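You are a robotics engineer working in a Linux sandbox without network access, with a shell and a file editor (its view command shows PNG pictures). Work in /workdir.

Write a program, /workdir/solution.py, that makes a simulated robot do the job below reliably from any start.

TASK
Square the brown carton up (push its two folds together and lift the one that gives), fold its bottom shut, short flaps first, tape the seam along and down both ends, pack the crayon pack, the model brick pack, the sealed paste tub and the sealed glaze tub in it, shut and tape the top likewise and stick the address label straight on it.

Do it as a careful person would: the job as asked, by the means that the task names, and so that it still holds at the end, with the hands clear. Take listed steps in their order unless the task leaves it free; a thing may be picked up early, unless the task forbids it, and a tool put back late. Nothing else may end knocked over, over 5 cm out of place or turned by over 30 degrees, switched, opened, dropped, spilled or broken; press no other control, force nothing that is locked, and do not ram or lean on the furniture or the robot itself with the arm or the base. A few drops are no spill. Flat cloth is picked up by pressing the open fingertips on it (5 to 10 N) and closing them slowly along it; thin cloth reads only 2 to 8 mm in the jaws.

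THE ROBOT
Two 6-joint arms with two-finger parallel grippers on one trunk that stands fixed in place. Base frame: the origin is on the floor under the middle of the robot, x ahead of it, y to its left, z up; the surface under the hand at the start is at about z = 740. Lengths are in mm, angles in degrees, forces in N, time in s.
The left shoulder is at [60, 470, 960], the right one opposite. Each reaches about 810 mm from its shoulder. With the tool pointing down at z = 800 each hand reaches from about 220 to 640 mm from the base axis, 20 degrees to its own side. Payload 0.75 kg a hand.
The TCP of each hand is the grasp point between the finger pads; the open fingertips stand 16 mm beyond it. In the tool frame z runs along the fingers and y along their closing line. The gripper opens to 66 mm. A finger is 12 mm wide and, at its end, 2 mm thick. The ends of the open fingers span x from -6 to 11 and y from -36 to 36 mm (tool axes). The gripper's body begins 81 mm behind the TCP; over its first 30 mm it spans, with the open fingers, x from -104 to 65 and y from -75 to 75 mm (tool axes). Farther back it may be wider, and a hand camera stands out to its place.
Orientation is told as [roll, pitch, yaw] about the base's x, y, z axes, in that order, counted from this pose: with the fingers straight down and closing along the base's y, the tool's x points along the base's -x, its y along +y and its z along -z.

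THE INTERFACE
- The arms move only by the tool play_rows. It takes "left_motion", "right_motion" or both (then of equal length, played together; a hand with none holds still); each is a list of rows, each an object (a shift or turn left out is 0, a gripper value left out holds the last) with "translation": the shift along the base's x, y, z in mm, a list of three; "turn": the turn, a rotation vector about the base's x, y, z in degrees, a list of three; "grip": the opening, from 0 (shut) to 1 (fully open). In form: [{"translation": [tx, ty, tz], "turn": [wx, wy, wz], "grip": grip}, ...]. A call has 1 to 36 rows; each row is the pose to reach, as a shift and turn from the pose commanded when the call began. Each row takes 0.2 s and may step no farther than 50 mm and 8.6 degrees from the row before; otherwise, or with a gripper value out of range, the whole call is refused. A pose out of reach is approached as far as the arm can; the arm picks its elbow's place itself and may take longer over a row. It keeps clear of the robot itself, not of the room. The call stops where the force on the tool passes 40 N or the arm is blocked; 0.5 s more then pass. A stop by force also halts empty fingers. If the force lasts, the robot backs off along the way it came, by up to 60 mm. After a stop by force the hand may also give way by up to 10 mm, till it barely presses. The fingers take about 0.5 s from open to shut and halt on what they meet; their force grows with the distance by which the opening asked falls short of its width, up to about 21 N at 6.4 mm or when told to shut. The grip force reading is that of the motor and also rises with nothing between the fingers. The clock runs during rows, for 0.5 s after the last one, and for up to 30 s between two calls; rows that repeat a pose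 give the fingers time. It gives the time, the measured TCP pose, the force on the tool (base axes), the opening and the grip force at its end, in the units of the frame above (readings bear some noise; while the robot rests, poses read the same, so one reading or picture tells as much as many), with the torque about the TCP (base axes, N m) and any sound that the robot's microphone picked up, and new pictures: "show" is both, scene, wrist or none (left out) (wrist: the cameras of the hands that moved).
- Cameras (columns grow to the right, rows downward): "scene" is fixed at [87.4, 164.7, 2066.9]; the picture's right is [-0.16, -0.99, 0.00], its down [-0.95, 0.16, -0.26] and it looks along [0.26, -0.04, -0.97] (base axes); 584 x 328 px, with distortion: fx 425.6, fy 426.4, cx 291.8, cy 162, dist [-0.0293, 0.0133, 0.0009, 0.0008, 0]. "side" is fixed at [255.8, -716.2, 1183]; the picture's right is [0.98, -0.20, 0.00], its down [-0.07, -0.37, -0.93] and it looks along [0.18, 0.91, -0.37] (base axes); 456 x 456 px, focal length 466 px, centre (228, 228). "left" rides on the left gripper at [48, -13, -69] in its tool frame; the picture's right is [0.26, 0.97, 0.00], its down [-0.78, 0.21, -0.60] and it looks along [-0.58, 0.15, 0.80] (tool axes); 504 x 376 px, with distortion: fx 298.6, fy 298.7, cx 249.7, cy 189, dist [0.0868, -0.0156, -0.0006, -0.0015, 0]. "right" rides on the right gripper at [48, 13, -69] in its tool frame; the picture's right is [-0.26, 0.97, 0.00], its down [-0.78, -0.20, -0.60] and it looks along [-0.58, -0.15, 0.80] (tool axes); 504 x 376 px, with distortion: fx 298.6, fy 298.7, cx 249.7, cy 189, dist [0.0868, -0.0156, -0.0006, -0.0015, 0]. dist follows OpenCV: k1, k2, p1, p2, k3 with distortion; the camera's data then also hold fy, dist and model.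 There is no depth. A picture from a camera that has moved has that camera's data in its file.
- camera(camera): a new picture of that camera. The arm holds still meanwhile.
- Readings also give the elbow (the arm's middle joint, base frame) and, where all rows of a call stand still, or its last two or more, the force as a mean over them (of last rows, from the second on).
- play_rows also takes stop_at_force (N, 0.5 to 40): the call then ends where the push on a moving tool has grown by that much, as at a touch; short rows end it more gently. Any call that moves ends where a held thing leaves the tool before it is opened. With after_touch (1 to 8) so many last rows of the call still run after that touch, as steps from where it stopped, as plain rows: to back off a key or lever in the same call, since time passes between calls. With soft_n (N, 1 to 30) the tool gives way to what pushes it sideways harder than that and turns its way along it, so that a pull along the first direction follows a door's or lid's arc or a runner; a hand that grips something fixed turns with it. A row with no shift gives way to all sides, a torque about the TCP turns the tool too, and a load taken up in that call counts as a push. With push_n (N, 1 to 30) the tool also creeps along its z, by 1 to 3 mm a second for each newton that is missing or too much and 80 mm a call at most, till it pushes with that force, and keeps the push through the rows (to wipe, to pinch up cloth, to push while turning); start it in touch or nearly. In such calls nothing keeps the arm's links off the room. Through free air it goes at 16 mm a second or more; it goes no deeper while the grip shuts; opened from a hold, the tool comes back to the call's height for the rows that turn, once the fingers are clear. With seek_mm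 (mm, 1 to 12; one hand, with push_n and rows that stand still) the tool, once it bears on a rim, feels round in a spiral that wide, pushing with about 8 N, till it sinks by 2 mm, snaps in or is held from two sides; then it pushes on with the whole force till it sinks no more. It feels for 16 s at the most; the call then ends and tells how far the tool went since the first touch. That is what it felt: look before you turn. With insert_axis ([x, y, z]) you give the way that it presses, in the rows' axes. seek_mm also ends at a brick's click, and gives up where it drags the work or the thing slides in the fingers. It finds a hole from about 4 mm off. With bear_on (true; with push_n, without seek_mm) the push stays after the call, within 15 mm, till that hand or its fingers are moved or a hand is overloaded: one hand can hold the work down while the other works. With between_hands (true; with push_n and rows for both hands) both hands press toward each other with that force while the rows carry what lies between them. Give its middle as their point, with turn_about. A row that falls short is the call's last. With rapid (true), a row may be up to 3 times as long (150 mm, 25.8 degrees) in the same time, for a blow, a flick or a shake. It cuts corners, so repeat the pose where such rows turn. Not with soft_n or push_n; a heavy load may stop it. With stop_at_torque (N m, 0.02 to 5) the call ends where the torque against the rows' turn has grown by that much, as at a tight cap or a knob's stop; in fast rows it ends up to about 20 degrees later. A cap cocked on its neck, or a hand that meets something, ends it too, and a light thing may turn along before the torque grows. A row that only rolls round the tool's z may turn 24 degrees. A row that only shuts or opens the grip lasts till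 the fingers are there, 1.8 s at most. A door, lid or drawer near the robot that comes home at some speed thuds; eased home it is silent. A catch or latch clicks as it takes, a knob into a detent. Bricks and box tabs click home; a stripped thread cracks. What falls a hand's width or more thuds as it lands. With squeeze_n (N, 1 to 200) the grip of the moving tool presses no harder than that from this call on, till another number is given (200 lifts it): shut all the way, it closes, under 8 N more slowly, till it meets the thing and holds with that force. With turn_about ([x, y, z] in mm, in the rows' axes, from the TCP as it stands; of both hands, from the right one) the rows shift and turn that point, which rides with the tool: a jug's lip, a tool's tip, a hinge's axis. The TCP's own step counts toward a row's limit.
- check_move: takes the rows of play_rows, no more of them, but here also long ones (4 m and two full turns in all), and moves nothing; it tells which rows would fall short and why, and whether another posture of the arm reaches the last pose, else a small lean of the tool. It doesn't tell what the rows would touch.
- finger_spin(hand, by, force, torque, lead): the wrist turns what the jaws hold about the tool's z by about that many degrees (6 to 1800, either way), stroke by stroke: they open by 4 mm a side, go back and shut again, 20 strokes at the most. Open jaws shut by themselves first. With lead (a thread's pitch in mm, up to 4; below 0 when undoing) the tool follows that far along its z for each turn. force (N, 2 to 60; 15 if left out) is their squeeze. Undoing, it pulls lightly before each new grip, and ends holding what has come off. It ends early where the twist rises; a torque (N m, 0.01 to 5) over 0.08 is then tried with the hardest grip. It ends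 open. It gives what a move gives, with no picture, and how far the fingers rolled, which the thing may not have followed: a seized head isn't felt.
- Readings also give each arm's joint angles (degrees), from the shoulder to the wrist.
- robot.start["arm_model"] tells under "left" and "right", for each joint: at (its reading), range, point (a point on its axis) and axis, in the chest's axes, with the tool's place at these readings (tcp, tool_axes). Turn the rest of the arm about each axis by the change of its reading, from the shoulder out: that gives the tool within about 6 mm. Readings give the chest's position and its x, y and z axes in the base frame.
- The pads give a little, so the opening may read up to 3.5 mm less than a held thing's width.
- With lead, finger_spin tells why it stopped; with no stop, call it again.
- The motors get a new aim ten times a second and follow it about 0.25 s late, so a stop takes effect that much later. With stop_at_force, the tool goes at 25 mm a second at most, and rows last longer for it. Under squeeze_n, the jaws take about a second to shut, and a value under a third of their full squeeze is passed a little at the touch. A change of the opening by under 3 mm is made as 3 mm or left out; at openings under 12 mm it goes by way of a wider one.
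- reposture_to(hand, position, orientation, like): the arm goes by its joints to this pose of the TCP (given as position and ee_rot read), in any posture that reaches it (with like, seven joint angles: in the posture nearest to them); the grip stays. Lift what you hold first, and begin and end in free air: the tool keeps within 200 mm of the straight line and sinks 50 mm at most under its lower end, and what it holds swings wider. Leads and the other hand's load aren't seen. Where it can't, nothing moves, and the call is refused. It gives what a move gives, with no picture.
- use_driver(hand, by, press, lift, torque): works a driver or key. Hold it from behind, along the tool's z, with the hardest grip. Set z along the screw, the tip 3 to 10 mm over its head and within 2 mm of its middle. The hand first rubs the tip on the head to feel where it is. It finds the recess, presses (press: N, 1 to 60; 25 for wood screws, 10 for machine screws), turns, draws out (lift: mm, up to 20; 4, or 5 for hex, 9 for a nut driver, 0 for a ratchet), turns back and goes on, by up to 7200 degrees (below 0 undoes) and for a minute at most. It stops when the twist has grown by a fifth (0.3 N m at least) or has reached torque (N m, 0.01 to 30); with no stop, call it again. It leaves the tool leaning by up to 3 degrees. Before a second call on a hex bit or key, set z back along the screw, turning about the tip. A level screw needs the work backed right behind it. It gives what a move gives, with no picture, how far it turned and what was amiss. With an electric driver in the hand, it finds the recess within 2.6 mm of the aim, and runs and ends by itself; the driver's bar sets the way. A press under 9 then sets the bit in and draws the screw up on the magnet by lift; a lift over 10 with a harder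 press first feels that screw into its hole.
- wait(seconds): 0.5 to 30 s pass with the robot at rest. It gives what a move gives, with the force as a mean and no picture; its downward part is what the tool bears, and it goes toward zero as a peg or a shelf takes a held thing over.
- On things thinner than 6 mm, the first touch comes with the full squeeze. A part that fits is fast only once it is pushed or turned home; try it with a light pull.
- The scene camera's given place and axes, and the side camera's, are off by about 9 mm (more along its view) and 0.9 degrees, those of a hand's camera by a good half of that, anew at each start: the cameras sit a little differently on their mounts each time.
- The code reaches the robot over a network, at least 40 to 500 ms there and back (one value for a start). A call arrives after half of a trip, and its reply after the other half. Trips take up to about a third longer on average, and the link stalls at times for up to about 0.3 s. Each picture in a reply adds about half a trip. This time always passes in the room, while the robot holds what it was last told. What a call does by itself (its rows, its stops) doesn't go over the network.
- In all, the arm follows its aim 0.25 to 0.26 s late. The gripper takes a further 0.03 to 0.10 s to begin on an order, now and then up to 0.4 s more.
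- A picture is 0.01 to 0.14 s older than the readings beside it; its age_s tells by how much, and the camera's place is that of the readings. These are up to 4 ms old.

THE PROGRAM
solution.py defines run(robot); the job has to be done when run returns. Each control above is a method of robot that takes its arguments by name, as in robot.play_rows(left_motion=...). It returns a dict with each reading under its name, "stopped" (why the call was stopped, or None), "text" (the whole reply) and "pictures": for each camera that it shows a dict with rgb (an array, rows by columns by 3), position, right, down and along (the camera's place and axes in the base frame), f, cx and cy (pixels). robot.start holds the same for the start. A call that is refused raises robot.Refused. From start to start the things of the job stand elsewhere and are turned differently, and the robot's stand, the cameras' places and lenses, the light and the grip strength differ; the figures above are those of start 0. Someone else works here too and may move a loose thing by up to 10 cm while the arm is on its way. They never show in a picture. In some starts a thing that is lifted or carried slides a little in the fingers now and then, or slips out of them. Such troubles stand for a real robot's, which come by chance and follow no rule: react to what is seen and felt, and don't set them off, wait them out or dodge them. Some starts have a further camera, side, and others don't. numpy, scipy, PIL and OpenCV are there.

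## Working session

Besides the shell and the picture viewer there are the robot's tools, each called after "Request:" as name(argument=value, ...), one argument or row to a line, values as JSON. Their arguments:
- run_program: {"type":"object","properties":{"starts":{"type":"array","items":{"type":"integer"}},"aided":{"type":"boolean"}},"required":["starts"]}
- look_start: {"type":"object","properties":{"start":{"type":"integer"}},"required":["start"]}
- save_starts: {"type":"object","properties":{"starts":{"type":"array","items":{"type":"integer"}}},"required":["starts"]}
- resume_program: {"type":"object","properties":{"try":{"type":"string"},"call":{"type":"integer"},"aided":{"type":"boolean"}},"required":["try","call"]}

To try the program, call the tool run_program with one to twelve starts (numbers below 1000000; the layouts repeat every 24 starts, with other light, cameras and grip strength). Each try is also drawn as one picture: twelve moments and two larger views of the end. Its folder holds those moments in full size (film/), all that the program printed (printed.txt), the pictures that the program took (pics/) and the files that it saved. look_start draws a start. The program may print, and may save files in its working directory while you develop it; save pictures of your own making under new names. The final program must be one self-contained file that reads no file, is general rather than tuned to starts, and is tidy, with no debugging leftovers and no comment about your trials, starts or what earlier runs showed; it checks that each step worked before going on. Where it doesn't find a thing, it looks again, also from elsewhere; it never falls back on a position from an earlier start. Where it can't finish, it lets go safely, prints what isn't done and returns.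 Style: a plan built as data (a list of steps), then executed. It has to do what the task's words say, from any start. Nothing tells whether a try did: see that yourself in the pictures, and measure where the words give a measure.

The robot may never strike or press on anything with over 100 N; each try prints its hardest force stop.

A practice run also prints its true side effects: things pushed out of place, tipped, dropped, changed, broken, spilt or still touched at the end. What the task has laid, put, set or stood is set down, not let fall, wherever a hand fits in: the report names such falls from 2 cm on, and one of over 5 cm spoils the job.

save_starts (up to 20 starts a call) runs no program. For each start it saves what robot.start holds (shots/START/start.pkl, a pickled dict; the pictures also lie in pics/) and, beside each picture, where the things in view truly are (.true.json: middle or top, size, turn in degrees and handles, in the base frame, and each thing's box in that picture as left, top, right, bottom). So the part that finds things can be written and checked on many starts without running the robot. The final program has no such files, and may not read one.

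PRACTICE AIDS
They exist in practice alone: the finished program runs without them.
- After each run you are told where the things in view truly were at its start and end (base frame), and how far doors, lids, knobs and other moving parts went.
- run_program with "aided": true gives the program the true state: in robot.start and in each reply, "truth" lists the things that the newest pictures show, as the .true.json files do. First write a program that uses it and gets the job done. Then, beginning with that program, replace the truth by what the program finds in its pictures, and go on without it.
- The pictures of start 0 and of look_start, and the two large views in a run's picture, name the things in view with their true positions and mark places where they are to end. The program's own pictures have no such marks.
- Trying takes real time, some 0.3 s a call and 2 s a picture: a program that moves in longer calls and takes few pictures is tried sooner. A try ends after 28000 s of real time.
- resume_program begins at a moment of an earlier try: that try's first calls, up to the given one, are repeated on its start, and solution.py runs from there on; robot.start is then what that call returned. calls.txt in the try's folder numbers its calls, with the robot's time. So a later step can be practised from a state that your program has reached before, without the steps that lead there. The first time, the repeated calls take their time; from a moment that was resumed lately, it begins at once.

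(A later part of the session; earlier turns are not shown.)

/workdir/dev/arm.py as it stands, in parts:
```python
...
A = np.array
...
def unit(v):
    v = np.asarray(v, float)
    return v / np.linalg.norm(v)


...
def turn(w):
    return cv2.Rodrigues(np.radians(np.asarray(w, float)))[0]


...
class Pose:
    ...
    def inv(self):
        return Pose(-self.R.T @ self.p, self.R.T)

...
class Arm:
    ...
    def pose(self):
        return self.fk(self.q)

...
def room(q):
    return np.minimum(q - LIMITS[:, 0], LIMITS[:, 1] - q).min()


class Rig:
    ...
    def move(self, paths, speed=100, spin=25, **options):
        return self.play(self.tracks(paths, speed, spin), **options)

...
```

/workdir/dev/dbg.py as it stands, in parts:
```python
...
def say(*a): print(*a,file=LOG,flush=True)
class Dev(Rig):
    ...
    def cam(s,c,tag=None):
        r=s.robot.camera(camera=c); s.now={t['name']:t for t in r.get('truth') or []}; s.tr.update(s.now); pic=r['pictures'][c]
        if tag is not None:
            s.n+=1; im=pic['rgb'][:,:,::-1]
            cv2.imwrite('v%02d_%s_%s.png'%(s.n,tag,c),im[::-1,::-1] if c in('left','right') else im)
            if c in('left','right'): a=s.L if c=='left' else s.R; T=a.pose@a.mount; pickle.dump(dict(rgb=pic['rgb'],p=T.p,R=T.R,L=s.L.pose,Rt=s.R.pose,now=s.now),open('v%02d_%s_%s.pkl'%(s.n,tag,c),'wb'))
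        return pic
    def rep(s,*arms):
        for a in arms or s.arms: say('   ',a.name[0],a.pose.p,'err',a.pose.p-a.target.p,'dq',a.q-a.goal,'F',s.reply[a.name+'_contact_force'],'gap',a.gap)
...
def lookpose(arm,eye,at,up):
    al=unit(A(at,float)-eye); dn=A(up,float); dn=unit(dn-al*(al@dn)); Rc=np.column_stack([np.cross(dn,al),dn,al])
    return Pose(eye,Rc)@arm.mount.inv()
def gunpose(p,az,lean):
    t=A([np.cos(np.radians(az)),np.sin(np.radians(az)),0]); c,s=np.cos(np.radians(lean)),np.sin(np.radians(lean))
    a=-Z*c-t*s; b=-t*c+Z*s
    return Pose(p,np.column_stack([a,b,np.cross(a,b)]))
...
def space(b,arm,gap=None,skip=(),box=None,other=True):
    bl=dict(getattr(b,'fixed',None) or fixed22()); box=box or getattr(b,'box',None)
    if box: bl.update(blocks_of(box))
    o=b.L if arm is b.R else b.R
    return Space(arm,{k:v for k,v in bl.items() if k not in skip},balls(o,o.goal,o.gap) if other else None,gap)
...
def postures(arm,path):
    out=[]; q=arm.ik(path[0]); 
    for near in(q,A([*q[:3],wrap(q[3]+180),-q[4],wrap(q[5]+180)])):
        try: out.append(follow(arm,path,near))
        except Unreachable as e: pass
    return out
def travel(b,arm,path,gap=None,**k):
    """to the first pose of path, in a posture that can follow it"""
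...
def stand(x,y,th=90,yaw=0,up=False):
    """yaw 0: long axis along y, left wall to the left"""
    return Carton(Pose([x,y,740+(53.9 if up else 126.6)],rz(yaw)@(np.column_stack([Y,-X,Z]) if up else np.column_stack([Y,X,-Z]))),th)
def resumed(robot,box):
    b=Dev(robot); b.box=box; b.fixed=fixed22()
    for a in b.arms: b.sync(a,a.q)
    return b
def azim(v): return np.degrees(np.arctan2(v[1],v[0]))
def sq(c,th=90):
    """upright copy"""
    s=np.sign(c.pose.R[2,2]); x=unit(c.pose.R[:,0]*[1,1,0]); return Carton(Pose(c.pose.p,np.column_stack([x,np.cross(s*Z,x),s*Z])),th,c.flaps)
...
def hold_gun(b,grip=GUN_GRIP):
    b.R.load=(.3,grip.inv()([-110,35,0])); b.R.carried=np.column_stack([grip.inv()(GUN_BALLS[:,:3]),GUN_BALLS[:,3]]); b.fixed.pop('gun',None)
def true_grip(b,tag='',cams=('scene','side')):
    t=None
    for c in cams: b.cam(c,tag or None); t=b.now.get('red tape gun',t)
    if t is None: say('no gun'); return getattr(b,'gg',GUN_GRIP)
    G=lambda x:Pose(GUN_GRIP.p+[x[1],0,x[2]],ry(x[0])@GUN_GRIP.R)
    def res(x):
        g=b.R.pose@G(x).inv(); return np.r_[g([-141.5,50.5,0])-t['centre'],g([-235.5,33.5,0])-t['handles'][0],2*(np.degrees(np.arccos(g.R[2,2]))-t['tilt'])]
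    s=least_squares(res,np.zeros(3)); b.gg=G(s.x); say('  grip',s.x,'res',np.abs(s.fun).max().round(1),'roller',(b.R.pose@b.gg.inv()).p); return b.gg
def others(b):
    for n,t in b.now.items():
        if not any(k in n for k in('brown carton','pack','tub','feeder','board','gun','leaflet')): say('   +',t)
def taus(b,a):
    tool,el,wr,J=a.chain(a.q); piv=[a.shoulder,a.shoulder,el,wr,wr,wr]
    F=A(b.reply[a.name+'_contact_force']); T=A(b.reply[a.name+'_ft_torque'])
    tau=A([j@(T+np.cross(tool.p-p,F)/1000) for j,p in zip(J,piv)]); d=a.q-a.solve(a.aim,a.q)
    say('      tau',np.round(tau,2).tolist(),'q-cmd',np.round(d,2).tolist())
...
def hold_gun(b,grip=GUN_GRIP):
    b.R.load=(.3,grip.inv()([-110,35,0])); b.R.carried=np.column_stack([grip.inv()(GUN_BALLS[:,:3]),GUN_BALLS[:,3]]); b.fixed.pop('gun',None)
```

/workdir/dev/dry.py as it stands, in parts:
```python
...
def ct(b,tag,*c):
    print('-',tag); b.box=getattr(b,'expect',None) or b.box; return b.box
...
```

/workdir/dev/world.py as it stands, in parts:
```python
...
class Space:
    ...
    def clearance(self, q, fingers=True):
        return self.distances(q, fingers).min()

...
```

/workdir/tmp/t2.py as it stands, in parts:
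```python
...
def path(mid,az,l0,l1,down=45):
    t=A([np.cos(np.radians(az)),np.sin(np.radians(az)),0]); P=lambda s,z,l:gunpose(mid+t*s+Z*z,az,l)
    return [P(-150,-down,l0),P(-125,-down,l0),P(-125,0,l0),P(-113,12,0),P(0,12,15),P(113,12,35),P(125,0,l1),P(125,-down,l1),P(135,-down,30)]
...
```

```bash
cd /workdir; cat dev/carton.py dev/world.py dev/dry.py dev/show.sh dev/crop.py dev/mont.py dev/lay.py dev/top.py dev/rect.py; cat runs/045_start22/log.txt | tail -32; ls runs | tail -5
```

```text
from arm import *

BOARD, FLAP = 3.3, 76.0
WALLS = {'left': (False, 1), 'right': (False, -1), 'back': (True, 1), 'front': (True, -1)}
ENDS = {'top': 1, 'bottom': -1}


class Carton:
    """Its frame lies in its middle: x along the long walls toward the left one, z toward the top."""

    def __init__(self, pose, opening=90.0, flaps=None):
        self.pose, self.opening = pose, opening
        self.flaps = dict(flaps or {(w, e): 0.0 for w in WALLS for e in ENDS})

    def wall(self, name):
        """The middle of its inner face; x along it, y outward, z toward the top."""
        long, side = WALLS[name]
        across = rz(180 - self.opening)[:, 0]
        if long:
            return self.pose @ Pose(side * 75 * across, rz(90 - 90 * side))
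        return self.pose @ Pose(side * 110 * X, rz(90 - self.opening - 90 * side))

    def flap(self, name, end, angle=None):
        """The middle of its crease; x along the crease, y outward, z toward its free edge."""
        angle = self.flaps[name, end] if angle is None else angle
        height = 50.6 if WALLS[name][0] else 46.7
        return self.wall(name) @ Pose(R=ry(90 - 90 * ENDS[end])) @ Pose([0, BOARD / 2, height], rx(angle))
from carton import *

FINGER = A([(14.5, -.5, 6, 1.6, 1.5), (11, -1.2, 6.3, 2.6, 2.3), (6, -2.3, 6.6, 4, 3.2), (0, -3.5, 7, 5.5, 4.2), (-9, -5.3, 7.5, 7.8, 5.5),
            (-20, -7.5, 8.3, 10.5, 7), (-33, -8, 9, 13, 10), (-49, -9, 9, 15, 13), (-67, -10, 10, 16, 15)])
BODY = A([(0, y, -96, 17) for y in range(-60, 61, 20)] + [(50, y, -82, 18) for y in (-8, 8)]
         + [(35, 0, -108, 22), (-45, 0, -112, 27), (-82, 0, -112, 28), (0, 0, -125, 36), (0, 0, -160, 36), (0, 0, -200, 42)], float)


def finger_balls(gap):
    return A([(x, side * (gap / 2 + y), z, r) for z, *xs, y, r in FINGER for x in xs for side in (-1, 1)])


def balls(arm, q, gap, fingers=True):
    """The arm, its hand and what that holds, as balls: middles and radii."""
    tool, elbow, wrist, _ = arm.chain(q + arm.error[:6])
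    hand = np.vstack([BODY] + [finger_balls(gap)] * fingers + [arm.carried] * fingers)
    links = [elbow + (end - elbow) * k for end, ks in ((wrist, (0, .17, .34, .5, .67, .84)), (arm.shoulder, (.2, .4, .6, .8))) for k in ks]
    return arm.base(arm.error)(np.vstack([tool(hand[:, :3]), links])), np.r_[hand[:, 3], [36] * len(links)]


class Block:
    def __init__(self, pose, size):
        self.pose, self.size = pose, A(size, float)


def blocks_of(carton):
    found = {}
    for name, (long, _) in WALLS.items():
        found[name] = Block(carton.wall(name) @ Pose([0, BOARD / 2, 0]), [226.6 if long else 156.6, BOARD, 101.2 if long else 93.4])
        for end in ENDS:
            found[name, end] = Block(carton.flap(name, end) @ Pose([0, 0, FLAP / 2]), [213.2 if long else 143.2, BOARD, FLAP])
    return found


class Space:
    """What one arm has to keep clear of."""

    def __init__(self, arm, blocks, other=None, gap=None):
        self.arm, self.gap = arm, arm.gap if gap is None else gap
        self.names = list(blocks) + ['other arm']
        self.middles = A([b.pose.p for b in blocks.values()])
        self.axes = A([b.pose.R for b in blocks.values()])
        self.halves = A([b.size / 2 for b in blocks.values()])
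        self.other = other

    def distances(self, q, fingers=True):
        points, radii = balls(self.arm, q, self.gap, fingers)
        over = np.abs((points - self.middles[:, None]) @ self.axes) - self.halves[:, None]
        found = (np.linalg.norm(np.maximum(over, 0), axis=2) + np.minimum(over.max(2), 0) - radii).min(1)
        if self.other is None:
            return found
        return np.r_[found, (np.linalg.norm(points[:, None] - self.other[0], axis=2) - self.other[1] - radii[:, None]).min()]

    def clearance(self, q, fingers=True):
        return self.distances(q, fingers).min()

    def free(self, a, b, need):
        """Whether the straight way in joint space keeps the clearance that need asks for."""
        reach = np.abs(b - a) @ [12, 12, 9, 4, 4.5, 2]
        done = 0.0
        while done < 1:
            q = a + (b - a) * done
            spare = self.clearance(q) - need(q)
            if spare < 0:
                return False
            done += max(spare, 6) / max(reach, 1)
        return True

    def route(self, start, goal, margin=25):
        """Joint angles to pass through, found by growing a tree from either end."""
        weight = A([3, 3, 2, .7, 1, .5])
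        ends = [(q, self.clearance(q) - 1.5, self.arm.fk(q).p) for q in (start, goal)]

        def need(q):
            p = self.arm.fk(q).p
            return min([margin] + [c + .12 * np.linalg.norm(p - at) for _, c, at in ends])

        if self.free(start, goal, need):
            return [goal]
        chance = np.random.default_rng(0)
        trees = [[(start, None)], [(goal, None)]]
        for i in range(1500):
            aim = np.clip(start + (goal - start) * chance.random() + chance.normal(size=6) * (15 + i / 8) * A([.6, .6, .6, 1, 1, 1]), *(LIMITS + [4, -4]).T)
            tips = []
            for tree in trees:
                near = min(tree, key=lambda node: np.linalg.norm((node[0] - aim) * weight))
                for share in (1, .4, .15):
                    q = near[0] + (aim - near[0]) * share
                    if self.free(near[0], q, need):
                        tree.append((q, near))
                        tips += [tree[-1]] * (share == 1)
                        break
            if len(tips) == 2:
                way = branch(tips[0])[::-1] + branch(tips[1])[1:]
                short = [0]
                while short[-1] < len(way) - 1:
                    short.append(next(k for k in range(len(way) - 1, short[-1], -1) if k == short[-1] + 1 or self.free(way[short[-1]], way[k], need)))
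                return [way[k] for k in short[1:]]
        raise Unreachable(f'no free way for the {self.arm.name} arm')


def branch(node):
    return [node[0]] + branch(node[1]) if node else []
"""python3 dev/dry.py : runs solution.py with ideal arms, no physics"""
import sys,os; os.chdir('/workdir/tmp'); sys.path[:0]=['/workdir/dev','/workdir']
import dbg; from dbg import *
dbg.LOG=sys.stdout
def play(s,tracks,grips=None,**k):
    for a,t in tracks.items(): a.goal=a.q=t[-1]
    for a,g in (grips or {}).items(): a.gap=g
    return True
def sync(s,a,q): a.goal=a.q=q
dbg.taus=lambda *a:None; dbg.true_grip=lambda *a,**k:GUN_GRIP; dbg.others=lambda b:None
Dev.play=play; Dev.sync=sync; Dev.cam=lambda *a,**k:None; Dev.rep=lambda *a:None
def ct(b,tag,*c):
    print('-',tag); b.box=getattr(b,'expect',None) or b.box; return b.box
Dev.ct=ct
F=Fake()
if len(sys.argv)>1:
    for n,q in zip(('left','right'),eval(sys.argv[1])):
        a=Arm(n); P=a.chain(A(q,float))[0]; F.start[n+'_joint angles']=list(np.insert(A(q,float),2,0)); F.start[n+'_position']=P.p; F.start[n+'_ee_rot']=Rotation.from_matrix(P.R@DOWN).as_euler('xyz',degrees=True)
F; F.wait=lambda **k:None
import solution; solution.run(F)
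#!/bin/bash
# show.sh cols scale [glob]
cd /workdir; D=$(ls -d runs/*start*|sort -V|tail -1); cut -c1-230 $D/log.txt | tail -${N:-50}; rm -f m.png; python3 dev/mont.py $1 $2 $D/${3:-v*.png} 2>/dev/null
"""crop.py cols scale x y w h glob  (latest run)"""
import sys,glob,cv2,numpy as np,os
cols=int(sys.argv[1]); sc=float(sys.argv[2]); x,y,w,h=map(int,sys.argv[3:7]); D=sorted(glob.glob('/workdir/runs/*start*'))[-1]
fs=sorted(f for g in sys.argv[7:] for f in glob.glob(g if '/' in g else D+'/'+g)); ims=[]
for f in fs:
    im=cv2.resize(cv2.imread(f)[y:y+h,x:x+w],None,fx=sc,fy=sc,interpolation=cv2.INTER_CUBIC if sc>1 else cv2.INTER_AREA); cv2.putText(im,os.path.basename(f)[:-4],(2,12),0,.4,(0,255,255)); ims.append(im)
ims+=[ims[0]*0]*(-len(ims)%cols); cv2.imwrite('/workdir/m.png',np.vstack([np.hstack(ims[i:i+cols]) for i in range(0,len(ims),cols)]))
import sys,glob
from PIL import Image, ImageDraw
def mont(files,cols=3,scale=1.0,out='/workdir/m.png',crop=None):
    ims=[Image.open(f).convert('RGB') for f in files]
    if crop: ims=[i.crop(crop) for i in ims]
    ims=[i.resize((int(i.width*scale),int(i.height*scale)),Image.LANCZOS) for i in ims]
    w=max(i.width for i in ims);h=max(i.height for i in ims);rows=(len(ims)+cols-1)//cols
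    W=Image.new('RGB',(w*min(cols,len(ims)),h*rows))
    for k,(im,f) in enumerate(zip(ims,files)):
        ImageDraw.Draw(im).text((3,3),f.split('/')[-1][:-4],fill=(255,255,0)); W.paste(im,((k%cols)*w,(k//cols)*h))
    W.save(out)
if __name__=='__main__':
    a=sys.argv[1:]; mont(a[2:],int(a[0]),float(a[1]))
import json,glob,numpy as np,cv2
def truth(s):
    T={}
    for f in sorted(glob.glob(f'/workdir/shots/{s}/pics/*.true.json')):
        d=json.load(open(f))
        for t in (d if isinstance(d,list) else d.get('things',d)): T[t['name']]=t
    return T
def rect(c,size,yaw):
    a=np.radians(yaw);u=np.array([np.cos(a),np.sin(a)]);v=np.array([-u[1],u[0]])
    return np.array([np.array(c[:2])+u*size[0]/2*i+v*size[1]/2*j for i,j in((1,1),(1,-1),(-1,-1),(-1,1))])
if __name__=='__main__':
    W=np.full((6*230,4*340,3),255,np.uint8); names=set()
    for s in range(24):
        T=truth(s); im=np.full((230,340,3),255,np.uint8); k=.28
        P=lambda p:np.int32(np.c_[170-np.atleast_2d(p)[:,1]*k,230-(np.atleast_2d(p)[:,0]-50)*k])
        for n,t in T.items():
            names.add(n)
            if n=='brown carton inside':
                a=np.radians(t['yaw']);u=np.array([np.cos(a),np.sin(a)]);v=np.array([-u[1],u[0]])
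                c=np.array(t['top'][:2])+u*75+v*45
                cv2.polylines(im,[P(rect(c,(370,253),t['yaw']))],True,(0,100,180),1)
            elif 'size' in t and 'centre' in t and 'brown' not in n:
                cv2.polylines(im,[P(rect(t['centre'],t['size'],t['yaw']))],True,(0,0,255) if 'gun' in n else (0,0,0),1)
        for y in(470,-470): cv2.circle(im,tuple(P([60,y])[0]),4,(255,0,0),-1)
        cv2.putText(im,str(s),(3,15),0,.5,(0,0,0)); cv2.rectangle(im,(0,0),(339,229),(200,200,200))
        W[s//4*230:s//4*230+230,s%4*340:s%4*340+340]=im
        g=T.get('red tape gun'); i=T.get('brown carton inside'); lf=[t for n,t in T.items() if 'leaf' in n or 'guide' in n or 'card' in n or 'sheet' in n]
        print(s,i and (i['top'][:2],i['yaw']),g and (g['centre'][:2],g['yaw']),[(t['centre'][:2],t['yaw']) for t in lf])
    print(names); cv2.imwrite('/workdir/m.png',W)
import pickle,numpy as np,cv2,sys
def project(pic,P):
    R=np.array([pic['right'],pic['down'],pic['along']],float); X=(P-np.array(pic['position']))@R.T
    z=np.maximum(X[...,2],1);x=X[...,0]/z;y=X[...,1]/z;D=pic.get('dist',[0]*5);r2=x*x+y*y;k=1+r2*(D[0]+r2*(D[1]+r2*D[4]))
    return np.stack([pic['f']*(x*k+2*D[2]*x*y+D[3]*(r2+2*x*x))+pic['cx'],pic.get('fy',pic['f'])*(y*k+D[2]*(r2+2*y*y)+2*D[3]*x*y)+pic['cy']],-1)
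def top(pic,z=745,k=3,xr=(100,850),yr=(-650,520)):
    xs,ys=np.meshgrid(np.arange(xr[1],xr[0],-k),np.arange(yr[1],yr[0],-k),indexing='ij')
    uv=project(pic,np.stack([xs,ys,xs*0+z],-1).astype(float)).astype(np.float32)
    return cv2.remap(pic['rgb'],uv[...,0],uv[...,1],cv2.INTER_LINEAR)
if __name__=='__main__':
    ims=[]
    for s in range(24):
        st=pickle.load(open(f'/workdir/shots/{s}/start.pkl','rb')); im=top(st['pictures']['scene'])[:,:,::-1].copy()
        for x in(200,400,600): cv2.line(im,(0,(850-x)//3),(12,(850-x)//3),(0,255,255))
        for y in(-400,-200,0,200): cv2.line(im,((520-y)//3,238),((520-y)//3,250),(0,255,255))
        cv2.putText(im,str(s),(3,15),0,.5,(0,255,255)); ims.append(im)
    cv2.imwrite('/workdir/m.png',np.vstack([np.hstack(ims[i:i+4]) for i in range(0,24,4)]))
import sys,pickle; sys.path.insert(0,'/workdir/dev')
from vis0 import *
import cv2
def load(f): return pickle.load(open(f,'rb'))
def prj(v,P): return pr(KH,DH,(np.asarray(P,float)-v['p'])@v['R'])
def ray(v,uv,flipped=True):
    uv=np.array(uv,float)
    if flipped: uv=np.array([503,375])-uv
    K=np.array([[KH[0],0,KH[2]],[0,KH[1],KH[3]],[0,0,1]]); x=cv2.undistortPoints(uv.reshape(1,1,2),K,np.array(DH))[0,0]
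    d=v['R']@np.r_[x,1]; return v['p'],d/np.linalg.norm(d)
def tri(rs):
    M=sum(np.eye(3)-np.outer(d,d) for p,d in rs); b=sum((np.eye(3)-np.outer(d,d))@p for p,d in rs); P=np.linalg.solve(M,b)
    return P,[round(np.linalg.norm(np.cross(P-p,d)),1) for p,d in rs]
def plane(v,o,a,b,ar,br,k=4,grid=10,gain=1.0):
    """picture of the plane o+s*a+t*b; s up, t to the left"""
    s,t=np.meshgrid(np.arange(ar[1],ar[0],-1/k),np.arange(br[1],br[0],-1/k),indexing='ij')
    uv=prj(v,np.array(o,float)+s[...,None]*np.array(a)+t[...,None]*np.array(b)).astype(np.float32)
    im=cv2.remap(v['rgb'],uv[...,0],uv[...,1],cv2.INTER_CUBIC)[:,:,::-1]
    im=(255*(im/255.)**(1/gain)).astype(np.uint8).copy()
    for g in range(int(np.ceil(ar[0]/grid))*grid,int(ar[1])+1,grid):
        r=int((ar[1]-g)*k); cv2.putText(im,str(g),(0,r+4),0,.35,(0,255,255))
        for h in range(int(np.ceil(br[0]/grid))*grid,int(br[1])+1,grid): cv2.circle(im,(int((br[1]-h)*k),r),1,(255,255,0),-1)
    for h in range(int(np.ceil(br[0]/grid))*grid,int(br[1])+1,grid*2): cv2.putText(im,str(h),(int((br[1]-h)*k)-12,im.shape[0]-3),0,.35,(0,255,255))
    return im
def hcat(ims):
    H=max(i.shape[0] for i in ims); return np.hstack([np.pad(i,((0,H-i.shape[0]),(0,4),(0,0))) for i in ims])
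free t=492 p [ 420.  -116.   866.4] x [-34.  94.   0.] z [  -0.   -0. -100.] open 92.4 lt=0? lb=91 rt=0? rb=94 bt=2 bb=90 ft=1 fb=90 rms 0.2
  grip [-9.3  1.9  2.6] res 0.9 roller [ 427.1 -122.8  930.4]
    r [ 437.2 -132.4 1118.4] err [ 3.1 -1.  -0.2] dq [-0.3  0.4 -0.2 -0.4 -0.2 -1. ] F [-2.5, -4.4, 4.3] gap 21.9
      tau [-0.69, -2.78, -1.05, -0.19, -0.68, 0.02] q-cmd [-0.43, -0.08, 0.33, -0.64, -0.09, 0.49]
s60 t=502 p [ 419.9 -116.   866.4] x [-34.  94.   0.] z [  -0.   -0. -100.] open 92.4 lt=0? lb=91 rt=0? rb=94 bt=2? bb=90 ft=1? fb=90 rms 0.2
  grip [-8.7  1.6  1.9] res 1.2 roller [402.2 -66.6 929.7]
    r [ 400.1  -30.5 1115. ] err [ 3.2 -1.8 -1.7] dq [-0.4  0.2 -0.1  0.1 -0.1 -0.8] F [-1.3, -8.9, 1.3] gap 21.9
      tau [-2.21, -1.99, 0.61, -0.13, -1.44, -0.21] q-cmd [-0.47, 0.04, 0.53, -0.38, -0.01, -1.12]
s105 t=506 p [ 419.9 -116.   866.4] x [-34.  94.  -0.] z [   0.   -0. -100.] open 92.4 lt=0 lb=91 rt=0? rb=94 bt=2? bb=90 ft=1? fb=90 rms 0.2
  grip [-8.8  1.3  1.3] res 1.3 roller [385.  -21.7 928.9]
    r [ 374.    41.7 1106.7] err [ 3.4 -1.8 -1.6] dq [-0.4 -0.   0.1  0.3  0.3  0. ] F [-1.7, -10.1, 3.1] gap 21.9
      tau [-2.14, -2.95, 0.12, -0.23, -1.73, -0.25] q-cmd [-0.54, -0.07, 0.79, -0.24, 0.43, -1.8]
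e0 t=510 p [ 419.9 -115.9  866.5] x [-34.  94.   0.] z [   0.    0. -100.] open 92.4 lt=0 lb=91 rt=0? rb=94 bt=2 bb=90 ft=1? fb=90 rms 0.2
  grip [-8.7  1.   1.8] res 1.5 roller [381.1 -12.  928.2]
    r [ 359.8   78.3 1093.2] err [ 2.2 -1.  -1.2] dq [-0.2  0.2 -0.3  0.3 -0.2  0.4] F [-2.7, -11.9, -0.8] gap 21.9
      tau [-1.89, -0.96, 1.53, 0.31, -1.91, -0.21] q-cmd [-0.3, 0.63, 0.62, 0.23, -0.05, -0.87]
e45 t=515 p [ 420.  -115.9  866.4] x [-34.  94.   0.] z [  -0.    0. -100.] open 92.4 lt=0 lb=90 rt=0? rb=94? bt=2? bb=90 ft=1? fb=90 rms 0.1
  grip [-8.4  1.   1.1] res 1.2 roller [379.5  -9.  927.6]
    r [ 346.4  121.  1061.3] err [ 5.  -3.1  0.2] dq [-0.5  0.1 -0.2  0.2 -0.3 -0.4] F [-1.4, -7.9, -1.2] gap 21.9
      tau [-1.56, -0.05, 0.97, 0.48, -1.52, 0.07] q-cmd [-0.13, 0.84, 0.76, 0.74, 0.02, 0.59]
e90 t=518 p [ 420.4 -117.6  866.4] x [-34.  94.   0.] z [  -0.    0. -100.] open 92.4 lt=0 lb=90 rt=0? rb=94 bt=2? bb=90 ft=1? fb=90 rms 0.3
  grip [-8.8  0.8  1.8] res 1.4 roller [378.5  -0.8 919.6]
    r [ 339.3  135.3 1045.7] err [ 3.  -2.6  5.1] dq [-0.3 -0.5  0.1 -0.1 -0.1  1.3] F [-3.8, -18.8, -2.2] gap 21.9
      tau [-2.88, -0.58, 1.58, 0.96, -3.19, 0.47] q-cmd [-0.08, 0.42, 1.17, 0.84, 0.2, 2.84]
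d25 t=520 p [ 420.9 -118.6  866.4] x [-34.  94.   0.] z [  -0.    0. -100.] open 92.4 lt=0 lb=90 rt=0? rb=94 bt=2? bb=90 ft=1? fb=90 rms 0.3
  grip [-7.7  0.6  1.3] res 3.2 roller [378.   -8.3 893.8]
    r [ 343.3  132.6 1016.2] err [ 7.  -5.3  0.6] dq [-0.7 -0.5  0.9 -0.1 -0.1  0.5] F [-0.3, -6.0, 0.4] gap 22.8
      tau [-1.79, -1.0, -0.07, 0.22, -1.34, 0.47] q-cmd [-0.15, 0.4, 1.07, 0.83, 0.12, 2.51]
d50 t=523 p [ 421.  -118.9  866.4] x [-34.  94.   0.] z [  -0.    0. -100.] open 92.4 lt=0 lb=90 rt=0? rb=94? bt=2 bb=90 ft=1? fb=90 rms 0.1
  grip [-7.4  0.9  1.2] res 4.6 roller [375.7  -9.4 868.3]
    r [342.3 133.5 988.2] err [ 5.9 -4.4 -2.4] dq [-0.6 -0.2  0.6  0.5 -0.  -0.7] F [-1.0, -4.9, -0.6] gap 22.8
      tau [-1.15, 0.09, 0.56, 0.68, -1.1, 0.3] q-cmd [-0.04, 0.69, 0.75, 1.35, 0.24, 1.35]
041_start22
042_start22
043_start22
044_start22
045_start22
```

```bash
cd /workdir
cat > solution.py <<'E'
import sys; sys.path.insert(0,'/workdir/dev')
from dbg import *
def run(robot):
    b=resumed(robot,stand(421,-119,90,20)); L,R=b.arms; e='bottom'; b.box.flaps.update({('left',e):88,('right',e):88,('back',e):90,('front',e):90}); hold_gun(b); c=sq(b.ct('start','scene','side'))
    az=azim(c.pose.R[:,0]); t=c.pose.R[:,0]; mid=c.pose([0,0,-52.3]); n=np.cross(t,Z)
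    g=true_grip(b); R.point=g.inv().p
    P=lambda s,z,l:gunpose(mid+t*s+Z*z,az,l)@g
    w=mid+t*113.3-Z*35
    V=lookpose(L,w+t*130+n*150+Z*45,w,Z)
    b.travel(L,V); b.cam('left','d50')
    def st(tag):
        b.ct(tag,'side','scene'); true_grip(b,cams=('scene',)); b.rep(R); taus(b,R); b.cam('left',tag); others(b); say(b.reply.get('sound'),[l for l in b.reply['text'].split('\n') if 'sound' in l or 'hear' in l])
    b.move({R:P(125.3,-50,45)},speed=20,spin=15,forces={R:-t*2}); st('l45')
    b.move({R:P(127,-50,35)},speed=20,spin=15); st('l35')
    b.move({R:P(130,-50,28)},speed=20,spin=15); st('l28')
    b.move({R:P(160,-50,28)},speed=20,spin=15,forces={R:0*t}); st('off')
E
python3 dev/dry.py "[[-20,0,100,0,80,0],[80,50,60,80,-65,-125]]"
```

```text
- start
  travel l 1 [  30.   41.   64.   39.   81. -115.] [  30.   41.   64.   39.   81. -115.] clear 39 other arm
   off [0. 0. 0. 0. 0. 0.]
- l45
None []
- l35
None []
- l28
None []
- off
None []
```

Request:
resume_program(
  try="045_start22",
  call=353,
  aided=true,
)

```text
start 22: the program ran to its end; ended at 547 s after 30 calls; force stops 1, the hardest at 40 N; side effects: tape gun is still touched; picture: runs/046_start22/film.png
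truly, at the start (base frame, mm): crayon pack middle [305.0, 290.0, 758.0], turned -90.0 degrees; brown carton inside top [350.0, -10.0, 818.0], turned -90.0 degrees; model brick pack middle [395.0, 200.0, 765.0], turned -90.0 degrees; sealed paste tub middle [395.0, 310.0, 768.0], turned -90.0 degrees; sealed glaze tub middle [305.0, 182.0, 767.0], turned -90.0 degrees; address label middle [529.0, 245.0, 815.0], turned -90.0 degrees; label feeder middle [555.0, 245.0, 777.0], turned -90.0 degrees; brown carton left bottom flap middle [310.0, 25.0, 748.0], turned to 0.0 degrees (shut 90.0, open 0.0); brown carton front bottom flap middle [306.0, -10.0, 742.0], turned to 0.0 degrees (shut 90.0, open 0.0); brown carton left wall middle [395.0, 25.0, 748.0], turned to 2.0 degrees (shut 90.0, open 0.0); order parts board middle [350.0, 250.0, 744.0], turned -90.0 degrees; brown carton back wall middle [395.0, -160.0, 751.0], turned to 178.0 degrees (shut 90.0, open 0.0); brown carton back bottom flap middle [306.0, -160.0, 751.0], turned to 0.0 degrees (shut 90.0, open 0.0); brown carton left top flap middle [480.0, 25.0, 748.0], turned to 0.0 degrees (shut 90.0, open 0.0); brown carton front top flap middle [484.0, -10.0, 742.0], turned to 0.0 degrees (shut 90.0, open 0.0); brown carton right bottom flap middle [310.0, -195.0, 744.0], turned to -0.0 degrees (shut 90.0, open 0.0)
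truly, at the end (base frame, mm): brown carton middle [351.0, -150.0, 866.0], turned -70.0 degrees; crayon pack middle [305.0, 290.0, 758.0], turned -90.0 degrees; brown carton inside top [423.0, -125.0, 911.0], turned -70.0 degrees; model brick pack middle [395.0, 200.0, 765.0], turned -90.0 degrees; sealed paste tub middle [395.0, 310.0, 768.0], turned -90.0 degrees; sealed glaze tub middle [305.0, 182.0, 767.0], turned -90.0 degrees; address label middle [529.0, 245.0, 815.0], turned -90.0 degrees; red tape gun middle [359.0, 55.0, 1014.0], turned -71.0 degrees; brown carton left wall middle [384.0, -16.0, 866.0], turned to 92.4 degrees (shut 90.0, open 0.0); brown carton left bottom flap middle [399.0, -52.0, 913.0], turned to 90.0 degrees (shut 90.0, open 0.0); brown carton left top flap middle [385.0, -16.0, 782.0], turned to 0.3 degrees (shut 90.0, open 0.0); brown carton back wall middle [493.0, -93.0, 866.0], turned to 87.6 degrees (shut 90.0, open 0.0); brown carton back bottom flap middle [457.0, -106.0, 917.0], turned to 90.2 degrees (shut 90.0, open 0.0); label feeder middle [555.0, 245.0, 777.0], turned -90.0 degrees; brown carton back top flap middle [492.0, -93.0, 778.0], turned to 1.4 degrees (shut 90.0, open 0.0); brown carton front bottom flap middle [387.0, -138.0, 917.0], turned to 90.3 degrees (shut 90.0, open 0.0)
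truly, parts that move: brown carton left bottom flap turns from 90 (shut) to 0 (open) degrees: 0 at the start, 0 to 90.8 on the way, 90 at the end; brown carton front bottom flap turns from 90 (shut) to 0 (open) degrees: 0 at the start, 0 to 90.4 on the way, 90.3 at the end; brown carton left wall turns from 90 (shut) to 0 (open) degrees: 2 at the start, 2 to 92.4 on the way, 92.4 at the end; brown carton back wall turns from 90 (shut) to 0 (open) degrees: 178 at the start, 87.6 to 178 on the way, 87.6 at the end; brown carton back bottom flap turns from 90 (shut) to 0 (open) degrees: 0 at the start, 0 to 90.3 on the way, 90.2 at the end; brown carton left top flap turns from 90 (shut) to 0 (open) degrees: 0 at the start, 0 to 0.3 on the way, 0.3 at the end; brown carton front top flap turns from 90 (shut) to 0 (open) degrees: 0 at the start, -0.7 to 0.3 on the way, 0.3 at the end; brown carton right bottom flap turns from 90 (shut) to 0 (open) degrees: -0 at the start, -0 to 93.8 on the way, 93.7 at the end
STOP stopped in row 4 (right hand): the force on the tool passed its limit at 40 N (the readings are from after the stop); the commanded pose is now the measured one
```

```bash
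cd /workdir; dev/show.sh 3 0.8 'v*left.png'
```

```text
start t=525 p [ 421.  -118.9  866.4] x [-34.  94.   0.] z [  -0.    0. -100.] open 92.4 lt=0 lb=90 rt=0? rb=88? bt=2 bb=90 ft=0? fb=90 rms 0.1
  grip [-7.6  0.9  1.4] res 4.5 roller [374.5  -5.8 862.7]
  travel l 2 [  30.   41.   64.   39.   82. -115.] [  30.   41.   64.   39.   82. -115.] clear 49 left
   off [ 0.3 -0.1 -0.   0.  -0.1  0.1]
l45 t=535 p [ 421.8 -121.5  866.4] x [-33.  94.   0.] z [  -0.    0. -100.] open 92.4 lt=0 lb=90 rt=0? rb=88? bt=1 bb=90 ft=0? fb=90 rms 0.2
  grip [-7.9  1.9  1.7] res 4.6 roller [373.9 -10.2 830.9]
    r [343.  126.9 956.7] err [0. 0. 0.] dq [0. 0. 0. 0. 0. 0.] F [-1.9, -11.5, -3.1] gap 22.8
      tau [-1.91, 1.81, 2.44, 1.26, -1.53, 0.2] q-cmd [0.0, 1.66, 0.62, 0.65, 0.17, 0.61]
   + {'name': 'address label', 'centre': [529.0, 245.0, 815.0], 'size': [76.0, 114.0, 0.0], 'yaw': -90.0, 'tilt': 0, 'foot_top_z': [814.0, 816.0]}
None ['heard: snap']
l35 t=541 p [ 421.8 -121.5  866.4] x [-33.  94.   0.] z [  -0.    0. -100.] open 92.4 lt=0 lb=90 rt=0? rb=88? bt=1 bb=90 ft=0? fb=90 rms 0.2
  grip [-7.5  1.9  1. ] res 3.6 roller [375.3  -2.  860.6]
    r [ 357.8   79.1 1029.9] err [ -0.3   1.3 -10.7] dq [ 0.1  1.2 -0.4  0.5 -0.3 -0.7] F [3.0, 13.8, -9.3] gap 22.8
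      tau [2.71, 6.14, 1.12, 0.56, 3.06, 0.17] q-cmd [0.22, 3.35, -0.12, 1.3, -0.32, -0.48]
   + {'name': 'address label', 'centre': [529.0, 245.0, 815.0], 'size': [76.0, 114.0, 0.0], 'yaw': -90.0, 'tilt': 0, 'foot_top_z': [814.0, 816.0]}
None []
l28 t=543 p [ 421.8 -121.5  866.4] x [-33.  94.   0.] z [  -0.    0. -100.] open 92.4 lt=0 lb=90 rt=0? rb=88? bt=1 bb=90 ft=0? fb=90 rms 0.2
  grip [-7.4  0.9  1.2] res 4.6 roller [374.1   0.9 859.8]
    r [ 364.    62.4 1038.9] err [ -0.4   2.  -10.1] dq [ 0.2  1.2 -0.6  0.7 -0.4 -0.9] F [3.8, 16.3, -8.6] gap 22.5
      tau [2.79, 6.05, 0.52, 0.46, 3.06, 0.2] q-cmd [0.26, 3.36, -0.34, 1.51, -0.33, -0.76]
   + {'name': 'address label', 'centre': [529.0, 245.0, 815.0], 'size': [76.0, 114.0, 0.0], 'yaw': -90.0, 'tilt': 0, 'foot_top_z': [814.0, 816.0]}
None []
off t=546 p [ 421.8 -121.5  866.4] x [-33.  94.   0.] z [  -0.    0. -100.] open 92.4 lt=0 lb=90 rt=0? rb=88? bt=1 bb=90 ft=0? fb=90 rms 0.2
  grip [-7.9  1.9  1.7] res 3.8 roller [367.   32.4 866.9]
    r [ 354.5   89.  1046.3] err [ 0.3  0.4 -2.7] dq [ 0.   0.5 -0.6  0.5 -0.4 -0.3] F [-1.9, -13.1, -3.1] gap 22.5
      tau [-2.62, 0.6, 2.63, 1.19, -1.86, 0.15] q-cmd [-0.06, 1.29, 0.49, 0.96, -0.09, 0.21]
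   + {'name': 'address label', 'centre': [529.0, 245.0, 815.0], 'size': [76.0, 114.0, 0.0], 'yaw': -90.0, 'tilt': 0, 'foot_top_z': [814.0, 816.0]}
None []
```

View /workdir/m.png

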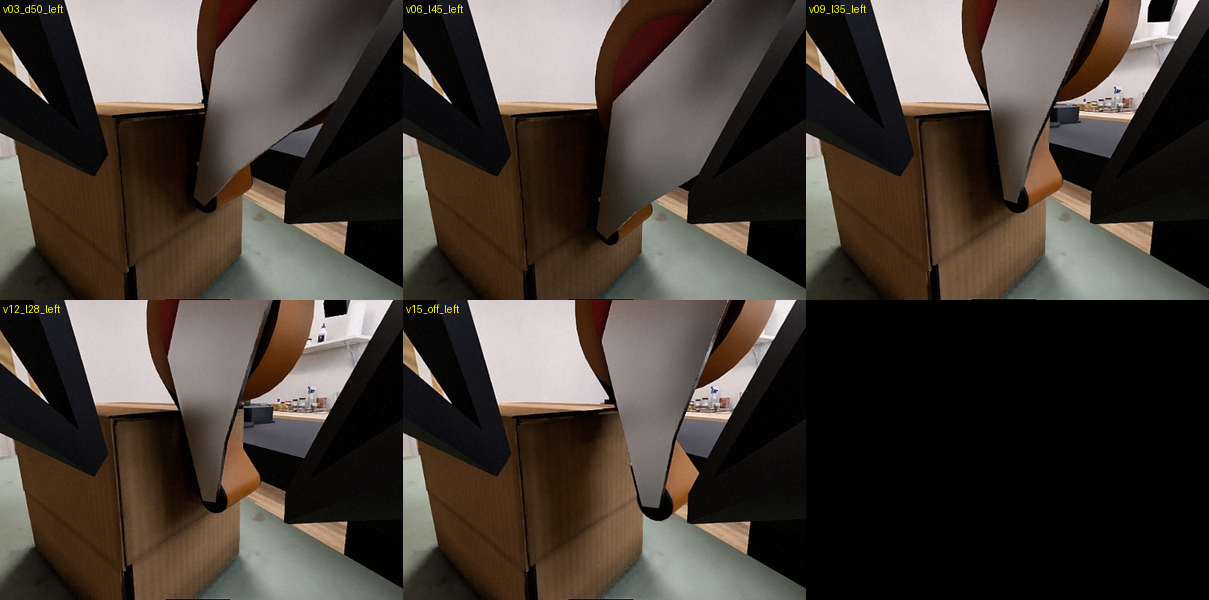

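```bash
cd /workdir; tail -32 runs/046_start22/calls.txt | cut -c1-200
cat > solution.py <<'E'
import sys; sys.path.insert(0,'/workdir/dev')
from dbg import *
def run(robot):
    b=resumed(robot,stand(421,-119,90,20)); L,R=b.arms; e='bottom'; b.box.flaps.update({('left',e):88,('right',e):88,('back',e):90,('front',e):90}); hold_gun(b); c=sq(b.ct('start','scene','side'))
    az=azim(c.pose.R[:,0]); t=c.pose.R[:,0]; mid=c.pose([0,0,-52.3]); n=np.cross(t,Z)
    g=true_grip(b); R.point=g.inv().p
    P=lambda s,z,l:gunpose(mid+t*s+Z*z,az,l)@g
    w=mid+t*113.3-Z*35
    V=lookpose(L,w+t*30+n*190+Z*5,w+t*10,Z)
    b.travel(L,V); b.cam('left','d50')
    def st(tag):
        h=[l for l in b.reply['text'].split('\n') if 'hear' in l]
        b.ct(tag,'scene'); b.rep(R); taus(b,R); b.cam('left',tag); say(h)
    for l in (57,54,51,48,45,42,39):
        b.move({R:P(125.3,-50,l)},speed=20,spin=5,forces={R:-t*1}); st('l%d'%l)
    b.move({R:P(160,-50,39)},speed=20,spin=15,forces={R:0*t}); st('off')
    b.move({R:P(100,100,20)},speed=60); b.move({R:P(-100,120,0)},speed=100)
    b.travel(L,lookpose(L,w+t*160+n*40+Z*75,w,Z)); b.cam('left','wall')
E
python3 dev/dry.py "[[-20,0,100,0,80,0],[80,50,60,80,-65,-125]]" | grep -v '^-\|^\[\]'
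```

```text
352 523.0 s camera
353 523.2 s camera
354 524.0 s reposture_to
355 524.9 s reposture_to
356 525.0 s camera
357 525.1 s camera
358 525.3 s camera
359 525.4 s camera
360 529.2 s play_rows
361 532.4 s play_rows
362 533.2 s reposture_to
363 533.3 s camera
364 534.7 s play_rows
365 534.8 s camera
366 535.0 s camera
367 535.2 s camera
368 535.3 s camera
369 541.0 s play_rows
370 541.1 s camera
371 541.2 s camera
372 541.4 s camera
373 541.5 s camera
374 543.4 s play_rows
375 543.5 s camera
376 543.6 s camera
377 543.8 s camera
378 543.9 s camera
379 546.1 s play_rows
380 546.2 s camera
381 546.3 s camera
382 546.5 s camera
383 546.6 s cameraTraceback (most recent call last):
  File "/workdir/dev/dry.py", line 20, in <module>
    import solution; solution.run(F)
                     ~~~~~~~~~~~~^^^
  File "/workdir/solution.py", line 10, in run
    b.travel(L,V); b.cam('left','d50')
    ~~~~~~~~^^^^^
  File "/workdir/dev/dbg.py", line 118, in travel
    c=postures(arm,path)
  File "/workdir/dev/dbg.py", line 110, in postures
    out=[]; q=arm.ik(path[0]);
              ~~~~~~^^^^^^^^^
  File "/workdir/dev/arm.py", line 138, in ik
    return self.solve(self.base(self.error).inv() @ pose, near + self.error[:6]) - self.error[:6]
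           ~~~~~~~~~~^^^^^^^^^^^^^^^^^^^^^^^^^^^^^^^^^^^^^^^^^^^^^^^^^^^^^^^^^^^
  File "/workdir/dev/arm.py", line 116, in solve
    raise Unreachable(self.name)
arm.Unreachable: left
```

```bash
cd /workdir; cat >> dev/dbg.py <<'E'
def look(b,arm,at,eye,tag=None,gap=None,need=20):
    """nearest reachable, free camera place to eye"""
    rng=np.random.default_rng(1); at=A(at,float); eye=A(eye,float); sp=space(b,arm,gap); best=None
    for i in range(600):
        k=i/600; d=rng.normal(size=3)*120*k; off=rng.normal(size=3)*60*k; roll=rng.normal()*70*k
        al=unit(at+off-eye-d); up=Z if abs(al[2])<.9 else X
        P=lookpose(arm,eye+d,at+off,turn(al*roll)@up); cost=np.linalg.norm(d)+np.linalg.norm(off)*1.5+abs(roll)*.6
        if best and cost>=best[0]: continue
        try: qs=postures(arm,[P])
        except Unreachable: continue
        if any(room(q[0])>8 and sp.clearance(q[0])>need for q in qs): best=(cost,P)
    say('  look cost %.0f'%best[0]); b.travel(arm,best[1],gap=gap)
    if tag: b.cam(arm.name,tag)
Dev.look=look
E
sed -i 's/V=lookpose(L,w+t\*30+n\*190+Z\*5,w+t\*10,Z)/pass/; s/b.travel(L,V); b.cam(.left.,.d50.)/b.look(L,w+t*10,w+t*50+n*190+Z*5,"d50")/; s/b.travel(L,lookpose(L,w+t\*160+n\*40+Z\*75,w,Z)); b.cam(.left.,.wall.)/b.look(L,w,w+t*160+n*40+Z*75,"wall")/' solution.py; python3 dev/dry.py "[[-20,0,100,0,80,0],[80,50,60,80,-65,-125]]" | grep -v '^-\|^\[\]'
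```

```text
  look cost 56
  travel l 1 [  30.   62.   33.   46.   99. -122.] [  30.   62.   33.   46.   99. -122.] clear 23 back
   off [0. 0. 0. 0. 0. 0.]
  look cost 0
  travel l 2 [ 43.  19.  94.  23.  51. -71.] [ 43.  19.  94.  23.  51. -71.] clear 70 left
   off [0. 0. 0. 0. 0. 0.]
```

Request:
resume_program(
  try="046_start22",
  call=353,
  aided=true,
)

```text
start 22: the program ran to its end; ended at 560 s after 39 calls; force stops 3, the hardest at 40 N; side effects: tape gun is still touched; picture: runs/047_start22/film.png
truly, at the start (base frame, mm): crayon pack middle [305.0, 290.0, 758.0], turned -90.0 degrees; brown carton inside top [350.0, -10.0, 818.0], turned -90.0 degrees; model brick pack middle [395.0, 200.0, 765.0], turned -90.0 degrees; sealed paste tub middle [395.0, 310.0, 768.0], turned -90.0 degrees; sealed glaze tub middle [305.0, 182.0, 767.0], turned -90.0 degrees; address label middle [529.0, 245.0, 815.0], turned -90.0 degrees; label feeder middle [555.0, 245.0, 777.0], turned -90.0 degrees; brown carton left bottom flap middle [310.0, 25.0, 748.0], turned to 0.0 degrees (shut 90.0, open 0.0); brown carton front bottom flap middle [306.0, -10.0, 742.0], turned to 0.0 degrees (shut 90.0, open 0.0); brown carton left wall middle [395.0, 25.0, 748.0], turned to 2.0 degrees (shut 90.0, open 0.0); order parts board middle [350.0, 250.0, 744.0], turned -90.0 degrees; brown carton back wall middle [395.0, -160.0, 751.0], turned to 178.0 degrees (shut 90.0, open 0.0); brown carton back bottom flap middle [306.0, -160.0, 751.0], turned to 0.0 degrees (shut 90.0, open 0.0); brown carton left top flap middle [480.0, 25.0, 748.0], turned to 0.0 degrees (shut 90.0, open 0.0); brown carton front top flap middle [484.0, -10.0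, 742.0], turned to 0.0 degrees (shut 90.0, open 0.0); brown carton right bottom flap middle [310.0, -195.0, 744.0], turned to -0.0 degrees (shut 90.0, open 0.0)
truly, at the end (base frame, mm): brown carton middle [361.0, -174.0, 866.0], turned -72.0 degrees; crayon pack middle [305.0, 290.0, 758.0], turned -90.0 degrees; brown carton inside top [434.0, -151.0, 911.0], turned -72.0 degrees; model brick pack middle [395.0, 200.0, 765.0], turned -90.0 degrees; sealed paste tub middle [395.0, 310.0, 768.0], turned -90.0 degrees; sealed glaze tub middle [305.0, 182.0, 767.0], turned -90.0 degrees; address label middle [529.0, 245.0, 815.0], turned -90.0 degrees; red tape gun middle [353.0, 52.0, 944.0], turned -78.0 degrees; brown carton left wall middle [399.0, -42.0, 866.0], turned to 92.4 degrees (shut 90.0, open 0.0); order parts board middle [350.0, 250.0, 744.0], turned -90.0 degrees; brown carton left bottom flap middle [412.0, -77.0, 913.0], turned to 90.0 degrees (shut 90.0, open 0.0); brown carton left top flap middle [399.0, -42.0, 782.0], turned to 0.3 degrees (shut 90.0, open 0.0); label feeder middle [555.0, 245.0, 777.0], turned -90.0 degrees; brown carton back bottom flap middle [469.0, -133.0, 917.0], turned to 90.2 degrees (shut 90.0, open 0.0); brown carton front bottom flap middle [397.0, -163.0, 917.0], turned to 90.3 degrees (shut 90.0, open 0.0); brown carton back wall middle [505.0, -122.0, 866.0], turned to 87.6 degrees (shut 90.0, open 0.0)
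truly, parts that move: brown carton left bottom flap turns from 90 (shut) to 0 (open) degrees: 0 at the start, 0 to 90 on the way, 90 at the end; brown carton front bottom flap turns from 90 (shut) to 0 (open) degrees: 0 at the start, 0 to 90.3 on the way, 90.3 at the end; brown carton left wall turns from 90 (shut) to 0 (open) degrees: 2 at the start, 2 to 92.4 on the way, 92.4 at the end; brown carton back wall turns from 90 (shut) to 0 (open) degrees: 178 at the start, 87.6 to 178 on the way, 87.6 at the end; brown carton back bottom flap turns from 90 (shut) to 0 (open) degrees: 0 at the start, 0 to 90.3 on the way, 90.2 at the end; brown carton left top flap turns from 90 (shut) to 0 (open) degrees: 0 at the start, 0 to 0.3 on the way, 0.3 at the end; brown carton front top flap turns from 90 (shut) to 0 (open) degrees: 0 at the start, 0 to 0 on the way, 0 at the end; brown carton right bottom flap turns from 90 (shut) to 0 (open) degrees: -0 at the start, -0 to 93.7 on the way, 93.7 at the end
STOP stopped in row 5 (right hand): the force on the tool passed its limit at 40 N (the readings are from after the stop); the commanded pose is now the measured one
STOP stopped in row 4 (right hand): the force on the tool passed its limit at 40 N (the readings are from after the stop); the commanded pose is now the measured one
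STOP stopped in row 4 (right hand): the force on the tool passed its limit at 40 N (the readings are from after the stop); the commanded pose is now the measured one
```

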